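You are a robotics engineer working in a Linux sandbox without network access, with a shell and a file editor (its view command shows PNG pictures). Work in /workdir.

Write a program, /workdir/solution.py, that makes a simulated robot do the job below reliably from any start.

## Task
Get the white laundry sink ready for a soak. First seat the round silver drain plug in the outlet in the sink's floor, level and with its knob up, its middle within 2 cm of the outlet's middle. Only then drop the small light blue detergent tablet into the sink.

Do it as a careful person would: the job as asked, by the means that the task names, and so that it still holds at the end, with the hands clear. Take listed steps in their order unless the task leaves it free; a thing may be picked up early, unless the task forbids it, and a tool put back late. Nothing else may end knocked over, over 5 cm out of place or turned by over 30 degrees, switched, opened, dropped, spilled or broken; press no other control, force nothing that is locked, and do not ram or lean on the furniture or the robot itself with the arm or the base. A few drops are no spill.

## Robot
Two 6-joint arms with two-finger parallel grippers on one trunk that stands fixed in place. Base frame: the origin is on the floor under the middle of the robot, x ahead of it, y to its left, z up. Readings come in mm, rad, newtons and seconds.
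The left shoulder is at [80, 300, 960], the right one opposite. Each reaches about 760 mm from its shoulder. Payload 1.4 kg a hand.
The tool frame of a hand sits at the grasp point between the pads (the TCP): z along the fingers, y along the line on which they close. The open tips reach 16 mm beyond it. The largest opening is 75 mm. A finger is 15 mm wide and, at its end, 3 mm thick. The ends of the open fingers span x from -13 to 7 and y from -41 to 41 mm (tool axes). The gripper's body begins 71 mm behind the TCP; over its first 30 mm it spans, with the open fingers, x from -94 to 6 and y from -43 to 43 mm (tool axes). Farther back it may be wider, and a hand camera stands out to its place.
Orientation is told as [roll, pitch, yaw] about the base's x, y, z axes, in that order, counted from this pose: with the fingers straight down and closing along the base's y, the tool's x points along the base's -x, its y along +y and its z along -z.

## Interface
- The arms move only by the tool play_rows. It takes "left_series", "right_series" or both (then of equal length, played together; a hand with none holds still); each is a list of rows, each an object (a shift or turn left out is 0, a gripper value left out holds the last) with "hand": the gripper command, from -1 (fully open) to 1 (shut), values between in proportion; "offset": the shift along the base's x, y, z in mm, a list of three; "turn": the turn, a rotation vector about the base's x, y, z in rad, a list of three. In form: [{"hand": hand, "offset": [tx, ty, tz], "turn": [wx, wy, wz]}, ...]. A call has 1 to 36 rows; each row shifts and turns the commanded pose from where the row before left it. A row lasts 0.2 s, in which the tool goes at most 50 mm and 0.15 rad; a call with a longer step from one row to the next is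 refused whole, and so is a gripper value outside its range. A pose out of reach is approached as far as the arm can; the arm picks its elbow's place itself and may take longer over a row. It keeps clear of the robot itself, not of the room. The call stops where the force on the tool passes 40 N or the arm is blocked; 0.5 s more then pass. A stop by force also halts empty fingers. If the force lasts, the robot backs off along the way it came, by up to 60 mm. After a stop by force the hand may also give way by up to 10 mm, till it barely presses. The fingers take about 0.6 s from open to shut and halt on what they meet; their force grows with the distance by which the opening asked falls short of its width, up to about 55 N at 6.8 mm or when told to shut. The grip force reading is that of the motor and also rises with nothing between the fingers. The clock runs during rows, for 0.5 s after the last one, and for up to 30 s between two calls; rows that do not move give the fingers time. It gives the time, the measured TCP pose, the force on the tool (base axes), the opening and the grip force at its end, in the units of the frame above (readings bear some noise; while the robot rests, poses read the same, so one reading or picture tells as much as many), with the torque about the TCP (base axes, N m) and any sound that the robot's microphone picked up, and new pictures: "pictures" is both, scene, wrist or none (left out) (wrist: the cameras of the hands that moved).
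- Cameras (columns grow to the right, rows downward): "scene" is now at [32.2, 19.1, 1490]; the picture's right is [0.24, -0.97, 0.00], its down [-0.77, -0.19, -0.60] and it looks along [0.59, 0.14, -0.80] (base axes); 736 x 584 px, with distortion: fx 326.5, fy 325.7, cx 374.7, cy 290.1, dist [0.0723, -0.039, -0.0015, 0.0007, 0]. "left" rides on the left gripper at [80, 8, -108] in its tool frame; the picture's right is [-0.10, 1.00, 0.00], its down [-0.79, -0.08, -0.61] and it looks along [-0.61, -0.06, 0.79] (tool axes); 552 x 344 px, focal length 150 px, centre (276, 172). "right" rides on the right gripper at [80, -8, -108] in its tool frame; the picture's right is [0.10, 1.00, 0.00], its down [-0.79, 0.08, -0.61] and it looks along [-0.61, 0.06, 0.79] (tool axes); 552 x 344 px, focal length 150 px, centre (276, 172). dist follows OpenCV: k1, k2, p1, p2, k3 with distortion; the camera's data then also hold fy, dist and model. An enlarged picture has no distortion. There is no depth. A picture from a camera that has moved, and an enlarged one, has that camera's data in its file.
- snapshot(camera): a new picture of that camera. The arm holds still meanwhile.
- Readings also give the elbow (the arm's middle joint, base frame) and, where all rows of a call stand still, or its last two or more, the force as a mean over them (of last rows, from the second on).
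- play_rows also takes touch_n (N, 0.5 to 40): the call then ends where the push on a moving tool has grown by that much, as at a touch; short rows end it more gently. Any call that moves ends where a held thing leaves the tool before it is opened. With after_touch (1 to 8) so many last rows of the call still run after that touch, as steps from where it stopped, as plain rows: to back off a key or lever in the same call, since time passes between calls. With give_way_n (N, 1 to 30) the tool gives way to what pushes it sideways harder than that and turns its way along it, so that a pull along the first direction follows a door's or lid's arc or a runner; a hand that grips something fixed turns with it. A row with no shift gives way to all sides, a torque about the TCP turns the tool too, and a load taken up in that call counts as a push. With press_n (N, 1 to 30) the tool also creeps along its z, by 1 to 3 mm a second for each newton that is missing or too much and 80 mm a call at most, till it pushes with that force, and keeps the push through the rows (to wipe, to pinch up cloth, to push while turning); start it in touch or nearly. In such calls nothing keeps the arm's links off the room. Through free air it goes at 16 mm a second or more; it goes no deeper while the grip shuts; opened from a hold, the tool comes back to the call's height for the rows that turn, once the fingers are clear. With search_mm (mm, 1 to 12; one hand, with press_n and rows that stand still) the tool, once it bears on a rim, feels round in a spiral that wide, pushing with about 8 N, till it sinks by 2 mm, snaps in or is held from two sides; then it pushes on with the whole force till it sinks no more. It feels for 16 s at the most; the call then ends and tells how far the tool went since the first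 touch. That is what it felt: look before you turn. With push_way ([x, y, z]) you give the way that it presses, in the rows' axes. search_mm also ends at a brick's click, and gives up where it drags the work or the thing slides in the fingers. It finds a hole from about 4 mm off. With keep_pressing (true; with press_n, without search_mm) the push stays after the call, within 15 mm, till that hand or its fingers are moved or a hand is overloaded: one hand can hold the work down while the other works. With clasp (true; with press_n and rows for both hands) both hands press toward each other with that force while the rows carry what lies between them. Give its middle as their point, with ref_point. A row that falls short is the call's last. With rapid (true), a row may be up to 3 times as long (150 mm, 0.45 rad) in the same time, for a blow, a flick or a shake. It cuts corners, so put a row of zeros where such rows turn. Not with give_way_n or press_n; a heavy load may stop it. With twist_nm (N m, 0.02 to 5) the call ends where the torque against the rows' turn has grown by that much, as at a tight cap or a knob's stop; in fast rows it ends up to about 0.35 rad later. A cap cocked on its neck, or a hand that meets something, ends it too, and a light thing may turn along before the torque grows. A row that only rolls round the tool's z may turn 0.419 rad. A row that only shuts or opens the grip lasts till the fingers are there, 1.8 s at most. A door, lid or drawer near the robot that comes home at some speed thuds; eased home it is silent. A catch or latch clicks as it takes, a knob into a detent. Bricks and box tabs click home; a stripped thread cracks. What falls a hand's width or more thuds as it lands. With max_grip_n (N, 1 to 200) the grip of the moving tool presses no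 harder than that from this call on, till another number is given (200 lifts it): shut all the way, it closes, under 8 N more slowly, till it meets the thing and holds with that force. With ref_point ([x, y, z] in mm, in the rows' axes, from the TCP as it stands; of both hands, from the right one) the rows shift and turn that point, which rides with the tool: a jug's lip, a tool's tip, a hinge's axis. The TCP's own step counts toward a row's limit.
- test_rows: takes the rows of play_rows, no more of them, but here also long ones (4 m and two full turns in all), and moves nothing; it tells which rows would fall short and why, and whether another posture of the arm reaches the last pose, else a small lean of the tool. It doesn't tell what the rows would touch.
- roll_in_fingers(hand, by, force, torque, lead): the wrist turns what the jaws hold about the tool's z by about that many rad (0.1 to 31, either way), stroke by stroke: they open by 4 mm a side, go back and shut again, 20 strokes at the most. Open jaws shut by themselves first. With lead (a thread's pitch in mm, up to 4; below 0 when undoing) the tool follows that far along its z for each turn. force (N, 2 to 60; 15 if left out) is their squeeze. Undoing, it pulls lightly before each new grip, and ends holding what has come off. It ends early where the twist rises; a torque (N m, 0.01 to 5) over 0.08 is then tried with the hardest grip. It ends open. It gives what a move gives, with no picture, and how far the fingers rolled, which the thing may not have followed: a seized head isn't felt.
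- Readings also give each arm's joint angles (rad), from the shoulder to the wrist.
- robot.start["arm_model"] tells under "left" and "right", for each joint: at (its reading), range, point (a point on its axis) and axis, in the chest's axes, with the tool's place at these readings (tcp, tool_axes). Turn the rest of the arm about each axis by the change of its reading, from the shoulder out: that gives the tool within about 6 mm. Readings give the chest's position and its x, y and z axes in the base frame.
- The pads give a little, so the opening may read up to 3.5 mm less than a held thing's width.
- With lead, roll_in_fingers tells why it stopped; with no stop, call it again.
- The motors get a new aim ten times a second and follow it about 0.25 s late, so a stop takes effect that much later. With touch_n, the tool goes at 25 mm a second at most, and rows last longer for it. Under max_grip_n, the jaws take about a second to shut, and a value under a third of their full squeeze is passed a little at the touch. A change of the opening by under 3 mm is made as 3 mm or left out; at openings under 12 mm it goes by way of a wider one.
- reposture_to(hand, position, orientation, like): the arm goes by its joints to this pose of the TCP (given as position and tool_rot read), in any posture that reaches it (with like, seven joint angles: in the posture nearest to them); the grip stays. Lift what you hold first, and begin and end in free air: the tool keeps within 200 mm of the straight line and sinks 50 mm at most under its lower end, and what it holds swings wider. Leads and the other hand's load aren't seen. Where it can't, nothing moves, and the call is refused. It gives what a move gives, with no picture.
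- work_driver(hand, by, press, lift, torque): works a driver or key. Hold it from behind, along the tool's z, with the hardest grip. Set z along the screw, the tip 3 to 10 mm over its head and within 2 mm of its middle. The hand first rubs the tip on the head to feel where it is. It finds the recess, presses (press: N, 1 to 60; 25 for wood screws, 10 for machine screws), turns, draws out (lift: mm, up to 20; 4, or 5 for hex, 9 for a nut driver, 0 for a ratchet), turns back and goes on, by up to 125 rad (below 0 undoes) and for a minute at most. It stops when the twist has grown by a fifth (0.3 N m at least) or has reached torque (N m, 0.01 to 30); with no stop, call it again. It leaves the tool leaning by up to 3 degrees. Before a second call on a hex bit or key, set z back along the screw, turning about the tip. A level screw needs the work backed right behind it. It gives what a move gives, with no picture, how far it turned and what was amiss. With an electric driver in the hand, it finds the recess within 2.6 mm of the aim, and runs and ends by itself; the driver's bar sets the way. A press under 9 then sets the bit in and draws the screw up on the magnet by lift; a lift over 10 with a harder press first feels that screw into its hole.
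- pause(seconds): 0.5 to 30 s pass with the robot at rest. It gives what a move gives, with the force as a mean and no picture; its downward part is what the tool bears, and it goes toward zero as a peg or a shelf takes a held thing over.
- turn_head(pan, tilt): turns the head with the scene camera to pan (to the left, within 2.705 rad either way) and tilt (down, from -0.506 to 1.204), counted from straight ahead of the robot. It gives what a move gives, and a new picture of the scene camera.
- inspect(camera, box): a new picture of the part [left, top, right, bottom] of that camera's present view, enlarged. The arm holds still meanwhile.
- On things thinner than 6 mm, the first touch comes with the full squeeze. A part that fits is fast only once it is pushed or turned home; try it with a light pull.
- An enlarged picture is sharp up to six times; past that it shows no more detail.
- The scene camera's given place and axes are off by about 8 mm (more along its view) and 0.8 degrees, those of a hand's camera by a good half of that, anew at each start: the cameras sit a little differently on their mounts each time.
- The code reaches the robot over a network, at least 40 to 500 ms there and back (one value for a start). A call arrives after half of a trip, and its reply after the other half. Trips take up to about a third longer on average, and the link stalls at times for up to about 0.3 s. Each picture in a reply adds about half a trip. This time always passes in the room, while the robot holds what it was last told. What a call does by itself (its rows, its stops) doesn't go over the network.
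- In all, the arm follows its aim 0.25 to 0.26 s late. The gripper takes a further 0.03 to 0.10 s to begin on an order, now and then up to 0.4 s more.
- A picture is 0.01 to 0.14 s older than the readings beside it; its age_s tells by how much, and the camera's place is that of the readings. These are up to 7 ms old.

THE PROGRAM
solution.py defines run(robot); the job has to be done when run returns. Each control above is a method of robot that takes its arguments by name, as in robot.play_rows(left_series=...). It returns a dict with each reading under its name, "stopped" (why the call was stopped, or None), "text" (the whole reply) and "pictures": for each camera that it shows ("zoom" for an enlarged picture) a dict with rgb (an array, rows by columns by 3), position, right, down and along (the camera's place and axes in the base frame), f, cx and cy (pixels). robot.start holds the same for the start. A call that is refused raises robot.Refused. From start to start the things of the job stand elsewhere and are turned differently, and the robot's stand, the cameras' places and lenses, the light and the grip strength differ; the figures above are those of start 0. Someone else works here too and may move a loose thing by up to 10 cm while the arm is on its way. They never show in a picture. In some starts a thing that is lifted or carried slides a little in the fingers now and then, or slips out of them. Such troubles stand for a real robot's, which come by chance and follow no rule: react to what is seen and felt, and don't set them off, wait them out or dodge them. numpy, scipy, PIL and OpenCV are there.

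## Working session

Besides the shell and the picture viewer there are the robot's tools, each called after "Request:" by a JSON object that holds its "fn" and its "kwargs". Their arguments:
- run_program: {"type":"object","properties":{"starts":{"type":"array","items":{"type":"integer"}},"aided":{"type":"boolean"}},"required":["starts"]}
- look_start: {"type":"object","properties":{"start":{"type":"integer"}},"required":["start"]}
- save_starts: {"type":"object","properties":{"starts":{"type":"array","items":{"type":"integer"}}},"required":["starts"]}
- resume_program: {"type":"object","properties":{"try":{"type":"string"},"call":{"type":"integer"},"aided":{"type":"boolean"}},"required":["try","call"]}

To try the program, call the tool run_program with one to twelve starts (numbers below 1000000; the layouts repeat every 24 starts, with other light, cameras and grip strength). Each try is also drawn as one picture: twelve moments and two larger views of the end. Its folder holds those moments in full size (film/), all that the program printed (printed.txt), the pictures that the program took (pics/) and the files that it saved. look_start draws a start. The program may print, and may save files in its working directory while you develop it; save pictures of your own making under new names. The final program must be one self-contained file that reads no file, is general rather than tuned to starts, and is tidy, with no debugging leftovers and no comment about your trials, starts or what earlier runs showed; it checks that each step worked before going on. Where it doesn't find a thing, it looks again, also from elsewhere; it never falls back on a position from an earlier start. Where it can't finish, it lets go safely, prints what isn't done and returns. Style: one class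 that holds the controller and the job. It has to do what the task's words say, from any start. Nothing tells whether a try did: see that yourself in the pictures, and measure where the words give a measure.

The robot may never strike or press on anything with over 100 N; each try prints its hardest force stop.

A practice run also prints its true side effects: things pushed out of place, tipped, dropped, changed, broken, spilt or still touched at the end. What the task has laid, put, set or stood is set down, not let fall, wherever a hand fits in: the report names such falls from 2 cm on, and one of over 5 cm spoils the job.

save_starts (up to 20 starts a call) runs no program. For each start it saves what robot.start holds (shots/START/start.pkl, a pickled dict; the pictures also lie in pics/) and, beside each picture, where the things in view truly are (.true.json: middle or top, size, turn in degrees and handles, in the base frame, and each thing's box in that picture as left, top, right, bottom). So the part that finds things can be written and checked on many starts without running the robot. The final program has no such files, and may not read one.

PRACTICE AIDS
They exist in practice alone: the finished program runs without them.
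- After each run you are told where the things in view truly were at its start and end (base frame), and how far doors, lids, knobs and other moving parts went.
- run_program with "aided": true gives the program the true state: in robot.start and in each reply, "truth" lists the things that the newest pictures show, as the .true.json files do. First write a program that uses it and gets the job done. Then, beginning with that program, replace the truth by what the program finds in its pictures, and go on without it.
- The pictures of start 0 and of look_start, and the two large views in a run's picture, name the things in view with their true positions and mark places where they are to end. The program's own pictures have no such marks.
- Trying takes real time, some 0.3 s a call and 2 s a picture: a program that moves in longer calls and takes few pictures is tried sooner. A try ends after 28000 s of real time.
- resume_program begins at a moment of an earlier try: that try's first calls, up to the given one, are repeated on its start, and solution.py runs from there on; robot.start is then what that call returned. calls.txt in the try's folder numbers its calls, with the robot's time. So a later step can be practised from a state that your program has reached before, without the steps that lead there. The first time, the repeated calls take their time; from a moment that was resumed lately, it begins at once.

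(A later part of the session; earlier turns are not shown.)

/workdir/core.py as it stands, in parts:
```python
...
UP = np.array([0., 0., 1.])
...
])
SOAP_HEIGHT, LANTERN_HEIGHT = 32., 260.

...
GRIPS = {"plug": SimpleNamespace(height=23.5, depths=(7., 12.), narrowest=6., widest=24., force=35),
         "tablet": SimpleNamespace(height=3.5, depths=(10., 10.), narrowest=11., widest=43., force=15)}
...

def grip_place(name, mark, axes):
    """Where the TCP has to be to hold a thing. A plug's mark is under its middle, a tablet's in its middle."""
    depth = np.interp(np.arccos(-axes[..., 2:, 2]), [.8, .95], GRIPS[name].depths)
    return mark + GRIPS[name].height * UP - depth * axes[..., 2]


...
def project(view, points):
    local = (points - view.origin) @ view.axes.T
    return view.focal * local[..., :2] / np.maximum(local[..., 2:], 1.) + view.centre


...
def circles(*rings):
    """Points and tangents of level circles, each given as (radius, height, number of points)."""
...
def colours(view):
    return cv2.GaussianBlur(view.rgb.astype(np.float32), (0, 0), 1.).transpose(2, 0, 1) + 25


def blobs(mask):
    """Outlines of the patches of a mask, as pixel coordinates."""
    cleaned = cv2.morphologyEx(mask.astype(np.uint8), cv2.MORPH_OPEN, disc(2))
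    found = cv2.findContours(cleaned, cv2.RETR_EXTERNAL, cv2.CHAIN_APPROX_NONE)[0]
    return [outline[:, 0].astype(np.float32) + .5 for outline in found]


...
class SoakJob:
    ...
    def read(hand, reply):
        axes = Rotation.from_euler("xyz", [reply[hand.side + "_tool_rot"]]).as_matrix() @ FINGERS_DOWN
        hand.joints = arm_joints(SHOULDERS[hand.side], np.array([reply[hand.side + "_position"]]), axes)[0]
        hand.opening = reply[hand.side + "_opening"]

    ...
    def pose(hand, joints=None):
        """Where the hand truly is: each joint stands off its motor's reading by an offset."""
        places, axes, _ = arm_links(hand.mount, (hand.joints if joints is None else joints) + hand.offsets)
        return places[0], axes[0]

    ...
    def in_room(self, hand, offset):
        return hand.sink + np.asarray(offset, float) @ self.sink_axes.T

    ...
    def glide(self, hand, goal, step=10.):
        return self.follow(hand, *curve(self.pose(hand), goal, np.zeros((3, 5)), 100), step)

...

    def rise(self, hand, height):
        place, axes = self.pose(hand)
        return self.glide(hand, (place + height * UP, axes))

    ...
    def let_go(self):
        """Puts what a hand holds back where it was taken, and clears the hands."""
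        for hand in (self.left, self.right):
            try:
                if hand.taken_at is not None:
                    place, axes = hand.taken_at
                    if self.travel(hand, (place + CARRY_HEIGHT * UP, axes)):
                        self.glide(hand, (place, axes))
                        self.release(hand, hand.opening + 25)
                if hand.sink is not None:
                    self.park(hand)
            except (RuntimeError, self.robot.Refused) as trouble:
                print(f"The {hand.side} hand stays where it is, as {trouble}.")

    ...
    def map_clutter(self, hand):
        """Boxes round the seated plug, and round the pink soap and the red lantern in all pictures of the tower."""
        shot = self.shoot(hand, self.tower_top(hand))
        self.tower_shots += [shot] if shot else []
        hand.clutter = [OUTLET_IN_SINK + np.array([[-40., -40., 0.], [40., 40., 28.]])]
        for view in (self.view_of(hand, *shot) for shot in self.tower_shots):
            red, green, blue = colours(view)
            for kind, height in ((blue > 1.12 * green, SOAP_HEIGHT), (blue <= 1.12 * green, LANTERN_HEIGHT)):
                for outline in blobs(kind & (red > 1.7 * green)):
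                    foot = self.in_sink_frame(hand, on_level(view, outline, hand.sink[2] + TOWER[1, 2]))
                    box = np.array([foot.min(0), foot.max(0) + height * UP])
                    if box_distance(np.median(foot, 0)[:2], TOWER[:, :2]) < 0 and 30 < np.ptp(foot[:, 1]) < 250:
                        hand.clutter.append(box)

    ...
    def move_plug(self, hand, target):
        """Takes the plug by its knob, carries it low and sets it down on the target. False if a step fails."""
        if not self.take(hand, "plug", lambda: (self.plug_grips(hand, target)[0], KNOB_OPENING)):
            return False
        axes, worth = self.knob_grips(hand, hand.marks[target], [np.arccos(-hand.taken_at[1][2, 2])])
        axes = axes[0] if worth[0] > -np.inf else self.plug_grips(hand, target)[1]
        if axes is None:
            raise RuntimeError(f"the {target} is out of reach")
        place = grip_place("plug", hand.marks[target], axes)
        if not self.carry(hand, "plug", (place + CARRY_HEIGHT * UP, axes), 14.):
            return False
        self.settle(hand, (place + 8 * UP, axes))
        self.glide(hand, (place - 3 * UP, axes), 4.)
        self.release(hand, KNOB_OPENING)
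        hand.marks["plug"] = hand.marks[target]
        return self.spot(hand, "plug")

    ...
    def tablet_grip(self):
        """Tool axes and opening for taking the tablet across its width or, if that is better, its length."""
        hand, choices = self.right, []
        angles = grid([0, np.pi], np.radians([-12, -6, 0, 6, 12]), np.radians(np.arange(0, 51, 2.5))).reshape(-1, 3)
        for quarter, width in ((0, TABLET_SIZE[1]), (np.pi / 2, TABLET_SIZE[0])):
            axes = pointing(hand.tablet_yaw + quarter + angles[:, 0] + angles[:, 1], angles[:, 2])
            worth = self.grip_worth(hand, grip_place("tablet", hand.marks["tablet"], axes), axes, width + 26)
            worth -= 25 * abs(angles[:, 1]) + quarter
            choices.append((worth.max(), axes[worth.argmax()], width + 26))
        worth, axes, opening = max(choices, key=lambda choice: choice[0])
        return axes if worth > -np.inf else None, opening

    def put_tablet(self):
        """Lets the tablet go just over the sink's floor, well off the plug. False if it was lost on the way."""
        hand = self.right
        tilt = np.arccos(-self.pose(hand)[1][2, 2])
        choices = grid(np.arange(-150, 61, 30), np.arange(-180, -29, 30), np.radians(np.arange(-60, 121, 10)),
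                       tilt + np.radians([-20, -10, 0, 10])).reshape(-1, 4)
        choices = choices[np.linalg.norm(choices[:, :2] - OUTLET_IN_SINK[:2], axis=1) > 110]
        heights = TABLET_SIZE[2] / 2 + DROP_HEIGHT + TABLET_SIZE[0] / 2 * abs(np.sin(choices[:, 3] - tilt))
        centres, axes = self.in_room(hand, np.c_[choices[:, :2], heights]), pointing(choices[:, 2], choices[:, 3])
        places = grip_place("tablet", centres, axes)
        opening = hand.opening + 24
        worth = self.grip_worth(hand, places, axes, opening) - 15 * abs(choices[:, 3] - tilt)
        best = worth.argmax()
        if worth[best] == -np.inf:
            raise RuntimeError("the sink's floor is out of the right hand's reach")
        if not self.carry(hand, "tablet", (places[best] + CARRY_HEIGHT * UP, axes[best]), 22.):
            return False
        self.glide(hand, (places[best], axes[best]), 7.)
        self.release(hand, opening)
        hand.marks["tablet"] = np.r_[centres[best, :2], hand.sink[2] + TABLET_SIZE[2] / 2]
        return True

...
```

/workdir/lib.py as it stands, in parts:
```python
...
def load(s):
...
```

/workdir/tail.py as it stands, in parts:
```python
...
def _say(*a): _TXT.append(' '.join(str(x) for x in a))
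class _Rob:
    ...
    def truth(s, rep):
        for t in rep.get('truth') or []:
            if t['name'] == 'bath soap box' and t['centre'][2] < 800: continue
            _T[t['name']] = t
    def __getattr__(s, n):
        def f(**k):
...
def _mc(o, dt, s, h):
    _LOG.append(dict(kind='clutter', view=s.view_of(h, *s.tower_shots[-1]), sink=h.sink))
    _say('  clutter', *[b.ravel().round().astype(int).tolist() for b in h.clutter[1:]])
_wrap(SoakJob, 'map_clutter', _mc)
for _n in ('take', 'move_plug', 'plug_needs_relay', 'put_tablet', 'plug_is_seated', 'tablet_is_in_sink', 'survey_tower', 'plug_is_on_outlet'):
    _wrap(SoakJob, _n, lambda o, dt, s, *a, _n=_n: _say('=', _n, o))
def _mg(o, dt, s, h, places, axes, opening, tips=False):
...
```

```bash
cd /workdir && cat lib.py show.py && python3 -c "
import json,glob
for s in (10,0,3):
    j=json.load(open(glob.glob(f'shots/{s}/pics/*scene*.true.json')[0]))
    for t in (j if isinstance(j,list) else j['things']):
        print(s,{k:v for k,v in t.items() if k!='box'})
"; python3 -c "
import pickle
L=pickle.load(open('/workdir/runs/013_start10/log.pkl','rb'))
print([(i,l['kind']) for i,l in enumerate(L)])"
```

```text
import numpy as np, cv2, pickle, json
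from scipy.spatial.transform import Rotation as Rot
def load(s):
    d=pickle.load(open(f'shots/{s}/start.pkl','rb'))
    th={}
    for c in ['scene','left','right']:
        for t in json.load(open(f'shots/{s}/pics/000_{c}.true.json'))['things']:
            n=t['name']
            if n=='bath soap box' and t['centre'][2]<800: continue
            th.setdefault(n,t)
    return d,th
def proj(p,X):
    X=np.asarray(X,float)-p['position']
    z=X@p['along']; x=X@p['right']/z; y=X@p['down']/z
    if 'dist' in p:
        k1,k2,p1,p2,k3=p['dist']; r2=x*x+y*y; g=1+k1*r2+k2*r2**2+k3*r2**3
        x,y=x*g+2*p1*x*y+p2*(r2+2*x*x), y*g+p1*(r2+2*y*y)+2*p2*x*y
    return np.stack([p['f']*x+p['cx'],p.get('fy',p['f'])*y+p['cy']],-1)
def rectify(p,c,z,half,res):
    xs=np.arange(half[0],-half[0],-res); ys=np.arange(half[1],-half[1],-res)
    X=np.stack(np.broadcast_arrays(c[0]+xs[:,None],c[1]+ys[None,:],z),-1)
    uv=proj(p,X).astype(np.float32)-0.5
    return cv2.remap(p['rgb'],uv[...,0],uv[...,1],cv2.INTER_LINEAR)
import sys,pickle,cv2,numpy as np
from core import *
def draw(e,w=440):
    v=e['view']; im=v.rgb.copy(); k=e['kind']
    if k in SHAPES:
        for u in project(v,e['out'][1]+SHAPES[k][0][:,0]): cv2.circle(im,tuple(int(x) for x in u),1,(255,0,0),-1)
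    elif k=='tablet' and e['out']:
        c=grid(*[[-1,1]]*3).reshape(-1,3)*TABLET_SIZE/2
        for u in project(v,e['out'][0]+c@turned(e['out'][1]*UP).T): cv2.circle(im,tuple(int(x) for x in u),2,(255,0,0),-1)
    im=cv2.resize(im,(w,int(w*344/552)),interpolation=cv2.INTER_AREA); return im
if __name__=='__main__':
    ims=[]
    for a in sys.argv[1:]:
        run,ids=a.split(':'); L=pickle.load(open(f'runs/{run}/log.pkl','rb'))
        for i in ids.split(','):
            im=draw(L[int(i)]); cv2.putText(im,f'{run[4:]} #{i}',(4,14),0,.5,(255,255,0)); ims.append(im)
    while len(ims)%4: ims.append(0*ims[0])
    cv2.imwrite('pics/a.png',np.vstack([np.hstack(ims[i:i+4]) for i in range(0,len(ims),4)])[...,::-1])
10 {'name': 'plug', 'centre': [620.0, 1.0, 563.0], 'size': [68.0, 68.0, 27.0], 'yaw': -173.0, 'tilt': 0, 'foot_top_z': [550.0, 577.0], 'handles': [[620.0, 1.0, 572.0]]}
10 {'name': 'laundry sink plug hole', 'top': [575.0, 150.0, 550.0], 'size': [24.0, 24.0], 'yaw': -90.0}
10 {'name': 'detergent tablet', 'centre': [655.0, -336.0, 868.0], 'size': [36.0, 26.0, 16.0], 'yaw': -48.0, 'tilt': 0, 'foot_top_z': [860.0, 876.0]}
10 {'name': 'laundry sink inside', 'top': [545.0, 150.0, 550.0], 'size': [504.0, 434.0], 'yaw': -90.0}
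10 {'name': 'bath soap box', 'centre': [560.0, -508.0, 875.0], 'size': [85.0, 55.0, 30.0], 'yaw': -90.0, 'tilt': 0, 'foot_top_z': [860.0, 890.0]}
10 {'name': 'pink tower drawer', 'centre': [597.0, -380.0, 729.0], 'handles': [[442.0, -380.0, 755.0]], 'moves': 'slides', 'axis': [-1.0, 0.0, 0.0], 'now': 0.0, 'shut_open': [0.0, 281.0]}
10 {'name': 'bath soap box', 'centre': [612.0, -281.0, 681.0], 'size': [85.0, 55.0, 30.0], 'yaw': -91.0, 'tilt': 0, 'foot_top_z': [666.0, 696.0]}
10 {'name': 'bath soap box', 'centre': [610.0, -378.0, 681.0], 'size': [85.0, 55.0, 30.0], 'yaw': -88.0, 'tilt': 0, 'foot_top_z': [666.0, 696.0]}
10 {'name': 'lantern switch', 'centre': [705.0, -310.0, 889.0], 'moves': 'turns', 'axis': [0.0, 1.0, 0.0], 'pivot': [710.0, -310.0, 892.0], 'now': -0.0, 'shut_open': [0.0, 50.0]}
10 {'name': 'bath soap box', 'centre': [678.0, -281.0, 681.0], 'size': [85.0, 55.0, 30.0], 'yaw': -88.0, 'tilt': 0, 'foot_top_z': [666.0, 696.0]}
10 {'name': 'bath soap box', 'centre': [676.0, -377.0, 681.0], 'size': [85.0, 55.0, 30.0], 'yaw': -90.0, 'tilt': 0, 'foot_top_z': [666.0, 696.0]}
10 {'name': 'emergency lantern', 'centre': [760.0, -310.0, 980.0], 'size': [100.0, 100.0, 240.0], 'yaw': -90.0, 'tilt': 0, 'foot_top_z': [860.0, 1100.0]}
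10 {'name': 'green tower drawer', 'centre': [597.0, -380.0, 521.0], 'handles': [[442.0, -380.0, 547.0]], 'moves': 'slides', 'axis': [-1.0, 0.0, 0.0], 'now': 0.0, 'shut_open': [0.0, 281.0]}
0 {'name': 'plug', 'centre': [463.0, 156.0, 563.0], 'size': [68.0, 68.0, 27.0], 'yaw': 155.0, 'tilt': 0, 'foot_top_z': [550.0, 577.0], 'handles': [[463.0, 156.0, 572.0]]}
0 {'name': 'laundry sink plug hole', 'top': [575.0, 200.0, 550.0], 'size': [24.0, 24.0], 'yaw': -90.0}
0 {'name': 'detergent tablet', 'centre': [581.0, -209.0, 868.0], 'size': [36.0, 26.0, 16.0], 'yaw': 44.0, 'tilt': 0, 'foot_top_z': [860.0, 876.0]}
0 {'name': 'laundry sink inside', 'top': [545.0, 200.0, 550.0], 'size': [504.0, 434.0], 'yaw': -90.0}
0 {'name': 'bath soap box', 'centre': [560.0, -453.0, 875.0], 'size': [85.0, 55.0, 30.0], 'yaw': -90.0, 'tilt': 0, 'foot_top_z': [860.0, 890.0]}
0 {'name': 'pink tower drawer', 'centre': [597.0, -330.0, 729.0], 'handles': [[442.0, -330.0, 755.0]], 'moves': 'slides', 'axis': [-1.0, 0.0, 0.0], 'now': 0.0, 'shut_open': [0.0, 281.0]}
0 {'name': 'bath soap box', 'centre': [610.0, -328.0, 681.0], 'size': [85.0, 55.0, 30.0], 'yaw': -88.0, 'tilt': 0, 'foot_top_z': [666.0, 696.0]}
0 {'name': 'bath soap box', 'centre': [612.0, -231.0, 681.0], 'size': [85.0, 55.0, 30.0], 'yaw': -91.0, 'tilt': 0, 'foot_top_z': [666.0, 696.0]}
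0 {'name': 'lantern switch', 'centre': [705.0, -260.0, 889.0], 'moves': 'turns', 'axis': [0.0, 1.0, 0.0], 'pivot': [710.0, -260.0, 892.0], 'now': -0.0, 'shut_open': [0.0, 50.0]}
0 {'name': 'bath soap box', 'centre': [676.0, -327.0, 681.0], 'size': [85.0, 55.0, 30.0], 'yaw': -90.0, 'tilt': 0, 'foot_top_z': [666.0, 696.0]}
0 {'name': 'bath soap box', 'centre': [678.0, -231.0, 681.0], 'size': [85.0, 55.0, 30.0], 'yaw': -88.0, 'tilt': 0, 'foot_top_z': [666.0, 696.0]}
0 {'name': 'emergency lantern', 'centre': [760.0, -260.0, 980.0], 'size': [100.0, 100.0, 240.0], 'yaw': -90.0, 'tilt': 0, 'foot_top_z': [860.0, 1100.0]}
0 {'name': 'green tower drawer', 'centre': [597.0, -330.0, 521.0], 'handles': [[442.0, -330.0, 547.0]], 'moves': 'slides', 'axis': [-1.0, 0.0, 0.0], 'now': 0.0, 'shut_open': [0.0, 281.0]}
0 {'name': 'emergency lantern cord', 'centre': [833.0, -396.0, 928.0], 'corners': [[868.0, -430.0, 1036.0], [770.0, -310.0, 880.0], [770.0, -310.0, 880.0], [868.0, -430.0, 1036.0]], 'top_z': 1050.0}
3 {'name': 'plug', 'centre': [671.0, 119.0, 563.0], 'size': [68.0, 68.0, 27.0], 'yaw': -21.0, 'tilt': 0, 'foot_top_z': [550.0, 577.0], 'handles': [[671.0, 119.0, 572.0]]}
3 {'name': 'laundry sink plug hole', 'top': [625.0, 150.0, 550.0], 'size': [24.0, 24.0], 'yaw': -90.0}
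3 {'name': 'detergent tablet', 'centre': [618.0, -286.0, 868.0], 'size': [36.0, 26.0, 16.0], 'yaw': -61.0, 'tilt': 0, 'foot_top_z': [860.0, 876.0]}
3 {'name': 'laundry sink inside', 'top': [595.0, 150.0, 550.0], 'size': [504.0, 434.0], 'yaw': -90.0}
3 {'name': 'pink tower drawer', 'centre': [647.0, -380.0, 729.0], 'handles': [[492.0, -380.0, 755.0]], 'moves': 'slides', 'axis': [-1.0, 0.0, 0.0], 'now': 0.0, 'shut_open': [0.0, 281.0]}
3 {'name': 'bath soap box', 'centre': [683.0, -450.0, 875.0], 'size': [85.0, 55.0, 30.0], 'yaw': -90.0, 'tilt': 0, 'foot_top_z': [860.0, 890.0]}
3 {'name': 'bath soap box', 'centre': [662.0, -281.0, 681.0], 'size': [85.0, 55.0, 30.0], 'yaw': -91.0, 'tilt': 0, 'foot_top_z': [666.0, 696.0]}
3 {'name': 'lantern switch', 'centre': [755.0, -310.0, 889.0], 'moves': 'turns', 'axis': [0.0, 1.0, 0.0], 'pivot': [760.0, -310.0, 892.0], 'now': -0.0, 'shut_open': [0.0, 50.0]}
3 {'name': 'emergency lantern', 'centre': [810.0, -310.0, 980.0], 'size': [100.0, 100.0, 240.0], 'yaw': -90.0, 'tilt': 0, 'foot_top_z': [860.0, 1100.0]}
3 {'name': 'bath soap box', 'centre': [794.0, -283.0, 681.0], 'size': [85.0, 55.0, 30.0], 'yaw': -89.0, 'tilt': 0, 'foot_top_z': [666.0, 696.0]}
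3 {'name': 'green tower drawer', 'centre': [647.0, -380.0, 521.0], 'handles': [[492.0, -380.0, 547.0]], 'moves': 'slides', 'axis': [-1.0, 0.0, 0.0], 'now': 0.0, 'shut_open': [0.0, 281.0]}
[(0, 'outlet'), (1, 'fingers'), (2, 'outlet'), (3, 'outlet'), (4, 'plug'), (5, 'plug'), (6, 'outlet'), (7, 'plug'), (8, 'outlet'), (9, 'plug'), (10, 'plug'), (11, 'plug'), (12, 'plug'), (13, 'plug'), (14, 'plug'), (15, 'plug'), (16, 'plug'), (17, 'fingers'), (18, 'tablet'), (19, 'tablet'), (20, 'clutter'), (21, 'tablet'), (22, 'clutter'), (23, 'tablet'), (24, 'tablet'), (25, 'plug'), (26, 'tablet'), (27, 'plug')]
```

```bash
cd /workdir && python3 -c "
import pickle,cv2,numpy as np
from core import *
L=pickle.load(open('runs/013_start10/log.pkl','rb'))
ims=[]
for i in (20,22):
    v=L[i]['view']; im=v.rgb.copy()
    red,green,blue=colours(v)
    for o in blobs((blue<=1.12*green)&(red>1.7*green)):
        cv2.polylines(im,[o.astype(np.int32)],True,(0,255,0),1)
    for z in (860,1100):
        c=circles((50,z,40))[:,0]+[760,-310,0]
        for u in project(v,c): cv2.circle(im,tuple(int(x) for x in u),1,(255,255,0),-1)
    ims.append(im)
cv2.imwrite('pics/a.png',np.hstack(ims)[...,::-1]); print(ims[0].shape)
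"; ls runs/013_start10/film
```

```text
(344, 552, 3)
00_0s.png
01_6s.png
02_21s.png
03_33s.png
04_49s.png
05_61s.png
06_67s.png
07_79s.png
08_97s.png
09_110s.png
10_128s.png
11_139s.png
```

View /workdir/pics/a.png

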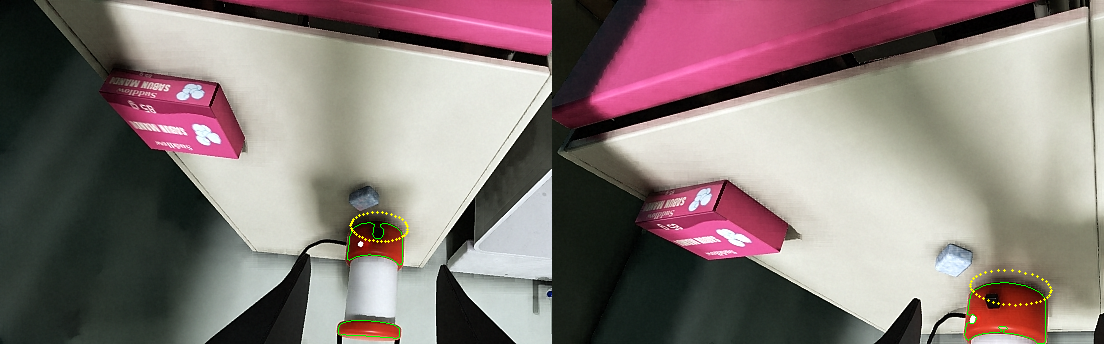

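```bash
cd /workdir && python3 -c "
import cv2,numpy as np
ims=[cv2.imread(f'runs/013_start10/film/{n}.png') for n in ('08_97s','09_110s','10_128s')]
print(ims[0].shape)
cv2.imwrite('pics/a.png',np.hstack([cv2.resize(i,(600,int(600*i.shape[0]/i.shape[1]))) for i in ims]))
"; ls runs/013_start10/pics | tail -30; tail -32 runs/013_start10/calls.txt | cut -c1-150
```

```text
(400, 640, 3)
042_zoom.json
042_zoom.png
044_zoom.json
044_zoom.png
060_zoom.json
060_zoom.png
063_zoom.json
063_zoom.png
065_zoom.json
065_zoom.png
066_zoom.json
066_zoom.png
067_zoom.json
067_zoom.png
068_zoom.json
068_zoom.png
071_zoom.json
071_zoom.png
072_zoom.json
072_zoom.png
074_zoom.json
074_zoom.png
077_zoom.json
077_zoom.png
083_zoom.json
083_zoom.png
092_zoom.json
092_zoom.png
095_zoom.json
095_zoom.png
45 79.4 s play_rows
46 80.5 s play_rows
47 84.1 s play_rows
48 84.2 s inspect
49 89.7 s play_rows
50 89.8 s inspect
51 93.4 s play_rows
52 93.5 s inspect
53 93.8 s inspect
54 93.9 s inspect
55 94.1 s inspect
56 96.8 s play_rows
57 96.8 s inspect
58 97.0 s inspect
59 100.5 s play_rows
60 100.6 s inspect
61 102.6 s play_rows
62 102.6 s inspect
63 104.7 s play_rows
64 107.7 s play_rows
65 110.1 s play_rows
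66 111.8 s play_rows
67 111.8 s inspect
68 120.4 s play_rows
69 122.2 s play_rows
70 123.8 s play_rows
71 126.2 s play_rows
72 128.2 s play_rows
73 131.8 s play_rows
74 131.8 s inspect
75 139.0 s play_rows
76 139.1 s inspect
```

View /workdir/pics/a.png

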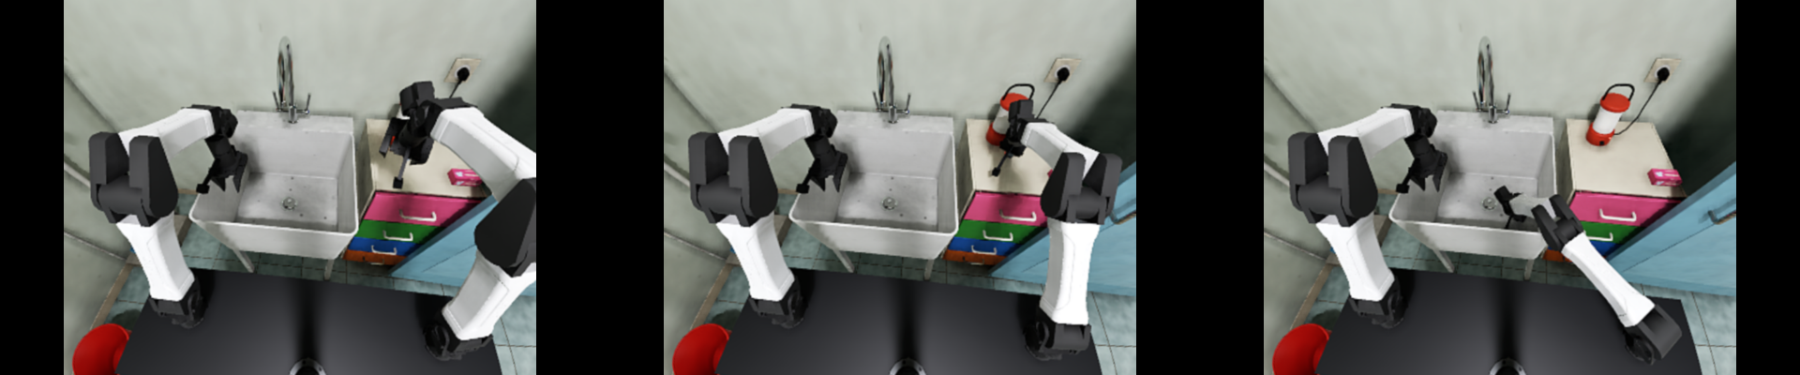

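```bash
cd /workdir && python3 - <<'EOF'
s=open('core.py').read()
def rep(a,b,n=1):
    global s
    assert s.count(a)==n,(a,s.count(a))
    s=s.replace(a,b)
rep('''def grip_place(name, mark, axes):
    """Where the TCP has to be to hold a thing. A plug's mark is under its middle, a tablet's in its middle."""
    depth = np.interp(np.arccos(-axes[..., 2:, 2]), [.8, .95], GRIPS[name].depths)
    return mark + GRIPS[name].height * UP - depth * axes[..., 2]
''','''def tilt_of(axes):
    return np.arccos(np.clip(-axes[..., 2, 2], -1, 1))


def grip_place(name, mark, axes):
    """Where the TCP has to be to hold a thing. A plug's mark is under its middle, a tablet's in its middle."""
    depth = np.interp(tilt_of(axes)[..., None], [.8, .95], GRIPS[name].depths)
    return mark + GRIPS[name].height * UP - depth * axes[..., 2]
''')
rep("[np.arccos(-hand.taken_at[1][2, 2])]","[tilt_of(hand.taken_at[1])]")
rep("tilt = np.arccos(-self.pose(hand)[1][2, 2])","tilt = tilt_of(self.pose(hand)[1])")
rep('''    def rise(self, hand, height):
''','''    def lower(self, hand, goal):
        """Goes down slowly, and on again if the joints' friction has kept the hand from following."""
        for _ in range(3):
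            if not self.glide(hand, goal, 5.) or self.pose(hand)[0][2] < goal[0][2] + 7:
                return

    def rise(self, hand, height):
''')
rep("self.glide(hand, (place - 3 * UP, axes), 4.)","self.lower(hand, (place - 3 * UP, axes))")
rep("self.glide(hand, (places[best], axes[best]), 7.)","self.lower(hand, (places[best], axes[best]))")
rep("""                        self.glide(hand, (place, axes))
""","""                        self.lower(hand, (place, axes))
""")
rep('''        hand, choices = self.right, []
''','''        hand, choices = self.right, []
        self.map_clutter(hand)
''')
rep('''            for kind, height in ((blue > 1.12 * green, SOAP_HEIGHT), (blue <= 1.12 * green, LANTERN_HEIGHT)):
''','''            for kind, (height, leeway) in ((blue > 1.12 * green, SOAP), (blue <= 1.12 * green, LANTERN)):
''')
rep("box = np.array([foot.min(0), foot.max(0) + height * UP])","box = np.array([foot.min(0) - leeway, foot.max(0) + [leeway, leeway, height]])")
rep("SOAP_HEIGHT, LANTERN_HEIGHT = 32., 260.","SOAP, LANTERN = (32., 0.), (260., 10.)  # height, and how far the thing may stand out from its coloured part")
open('core.py','w').write(s)
t=open('tail.py').read()
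t=t.replace("""            _T[t['name']] = t
""","""            o = _T.get(t['name'])
            if o and 'centre' in t and 'cord' not in t['name'] and np.linalg.norm(np.subtract(o['centre'], t['centre'])) > 1.5 and t['name'] not in ('plug', 'detergent tablet'):
                _say('   MOVED', t['name'], o['centre'], t['centre'])
            _T[t['name']] = t
""")
t=t.replace("""    _say('  clutter', *[b.ravel().round().astype(int).tolist() for b in h.clutter[1:]])
""","""    _say('  clutter', *[b.ravel().round().astype(int).tolist() for b in h.clutter[1:]])
    c = _T.get('emergency lantern'); tall = [b for b in h.clutter[1:] if b[1, 2] - b[0, 2] > 100]
    if c and tall: _say('  lantern front err', [round(s.in_room(h, b[0])[0] - (c['centre'][0] - 50)) for b in tall])
""")
open('tail.py','w').write(t)
EOF
cat core.py tail.py > solution.py; python3 -c "import solution"; python3 -c "
from lib import *
for s in range(24):
    d,th=load(s); k=np.array(th['laundry sink inside']['top'])
    g=lambda n: (np.array(th[n]['centre'])-k)[:2] if n in th else None
    print(s,k[:2],'plug',g('plug'),'tab',g('detergent tablet'),th.get('detergent tablet',{}).get('yaw'),'soap',g('bath soap box'),'lant',g('emergency lantern'))
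"
```

```text
0 [545. 200.] plug [-82. -44.] tab [  36. -409.] 44.0 soap [  15. -653.] lant [ 215. -460.]
1 [545. 150.] plug [-84. -13.] tab [  96. -512.] 175.0 soap [  54. -600.] lant [ 215. -460.]
2 [545. 150.] plug [ 41. -43.] tab [  93. -409.] -98.0 soap [  15. -652.] lant [ 215. -460.]
3 [595. 150.] plug [ 76. -31.] tab [  23. -436.] -61.0 soap [  88. -600.] lant [ 215. -460.]
4 [595. 150.] plug [ -7. -77.] tab [  38. -391.] -25.0 soap [  15. -680.] lant [ 215. -460.]
5 [545. 150.] plug [ 42. -46.] tab [ 114. -374.] 64.0 soap [  49. -600.] lant [ 215. -460.]
6 [545. 250.] plug [-139.  -95.] tab [  12. -520.] 158.0 soap [  15. -668.] lant [ 215. -460.]
7 [545. 100.] plug [ 45. -56.] tab None None soap [  77. -600.] lant [ 215. -460.]
8 [545. 150.] plug [ -6. -18.] tab [  83. -435.] 113.0 soap None lant [ 215. -460.]
9 [545. 150.] plug [ 6. -4.] tab None None soap [  15. -637.] lant [ 215. -460.]
10 [545. 150.] plug [  75. -149.] tab [ 110. -486.] -48.0 soap [  15. -658.] lant [ 215. -460.]
11 [595. 150.] plug [-34. -75.] tab [  78. -476.] -158.0 soap [  15. -573.] lant [ 215. -460.]
12 [545. 150.] plug [-63. -38.] tab [ 110. -431.] -175.0 soap [  50. -600.] lant [ 215. -460.]
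13 [545. 150.] plug [-48. -79.] tab [ -32. -428.] -180.0 soap [ -27. -600.] lant [ 215. -460.]
14 [545. 100.] plug [ -60. -136.] tab [ -34. -406.] 64.0 soap [ -20. -600.] lant [ 215. -460.]
15 [545. 200.] plug [  85. -148.] tab [  -9. -442.] 36.0 soap [ -20. -600.] lant [ 215. -460.]
16 [545. 150.] plug [  42. -197.] tab [ -12. -376.] 132.0 soap [  15. -565.] lant [ 215. -460.]
17 [595. 150.] plug [-93. -57.] tab [  78. -408.] -33.0 soap [  15. -632.] lant [ 215. -460.]
18 [545. 150.] plug [ 62. -93.] tab [  53. -393.] 29.0 soap [  15. -630.] lant [ 215. -460.]
19 [545. 200.] plug [ 31. -38.] tab [ 113. -419.] -176.0 soap [  15. -636.] lant [ 215. -460.]
20 [595. 100.] plug [-76.  32.] tab [  11. -400.] -138.0 soap [  15. -660.] lant [ 215. -460.]
21 [545. 150.] plug [ -9. -78.] tab [ 109. -448.] 35.0 soap [  86. -600.] lant [ 215. -460.]
22 [545. 150.] plug [-140. -211.] tab [ -13. -382.] 83.0 soap [  15. -654.] lant [ 215. -460.]
23 [595. 200.] plug [-42. -44.] tab [   6. -458.] -135.0 soap [  15. -568.] lant [ 215. -460.]
```

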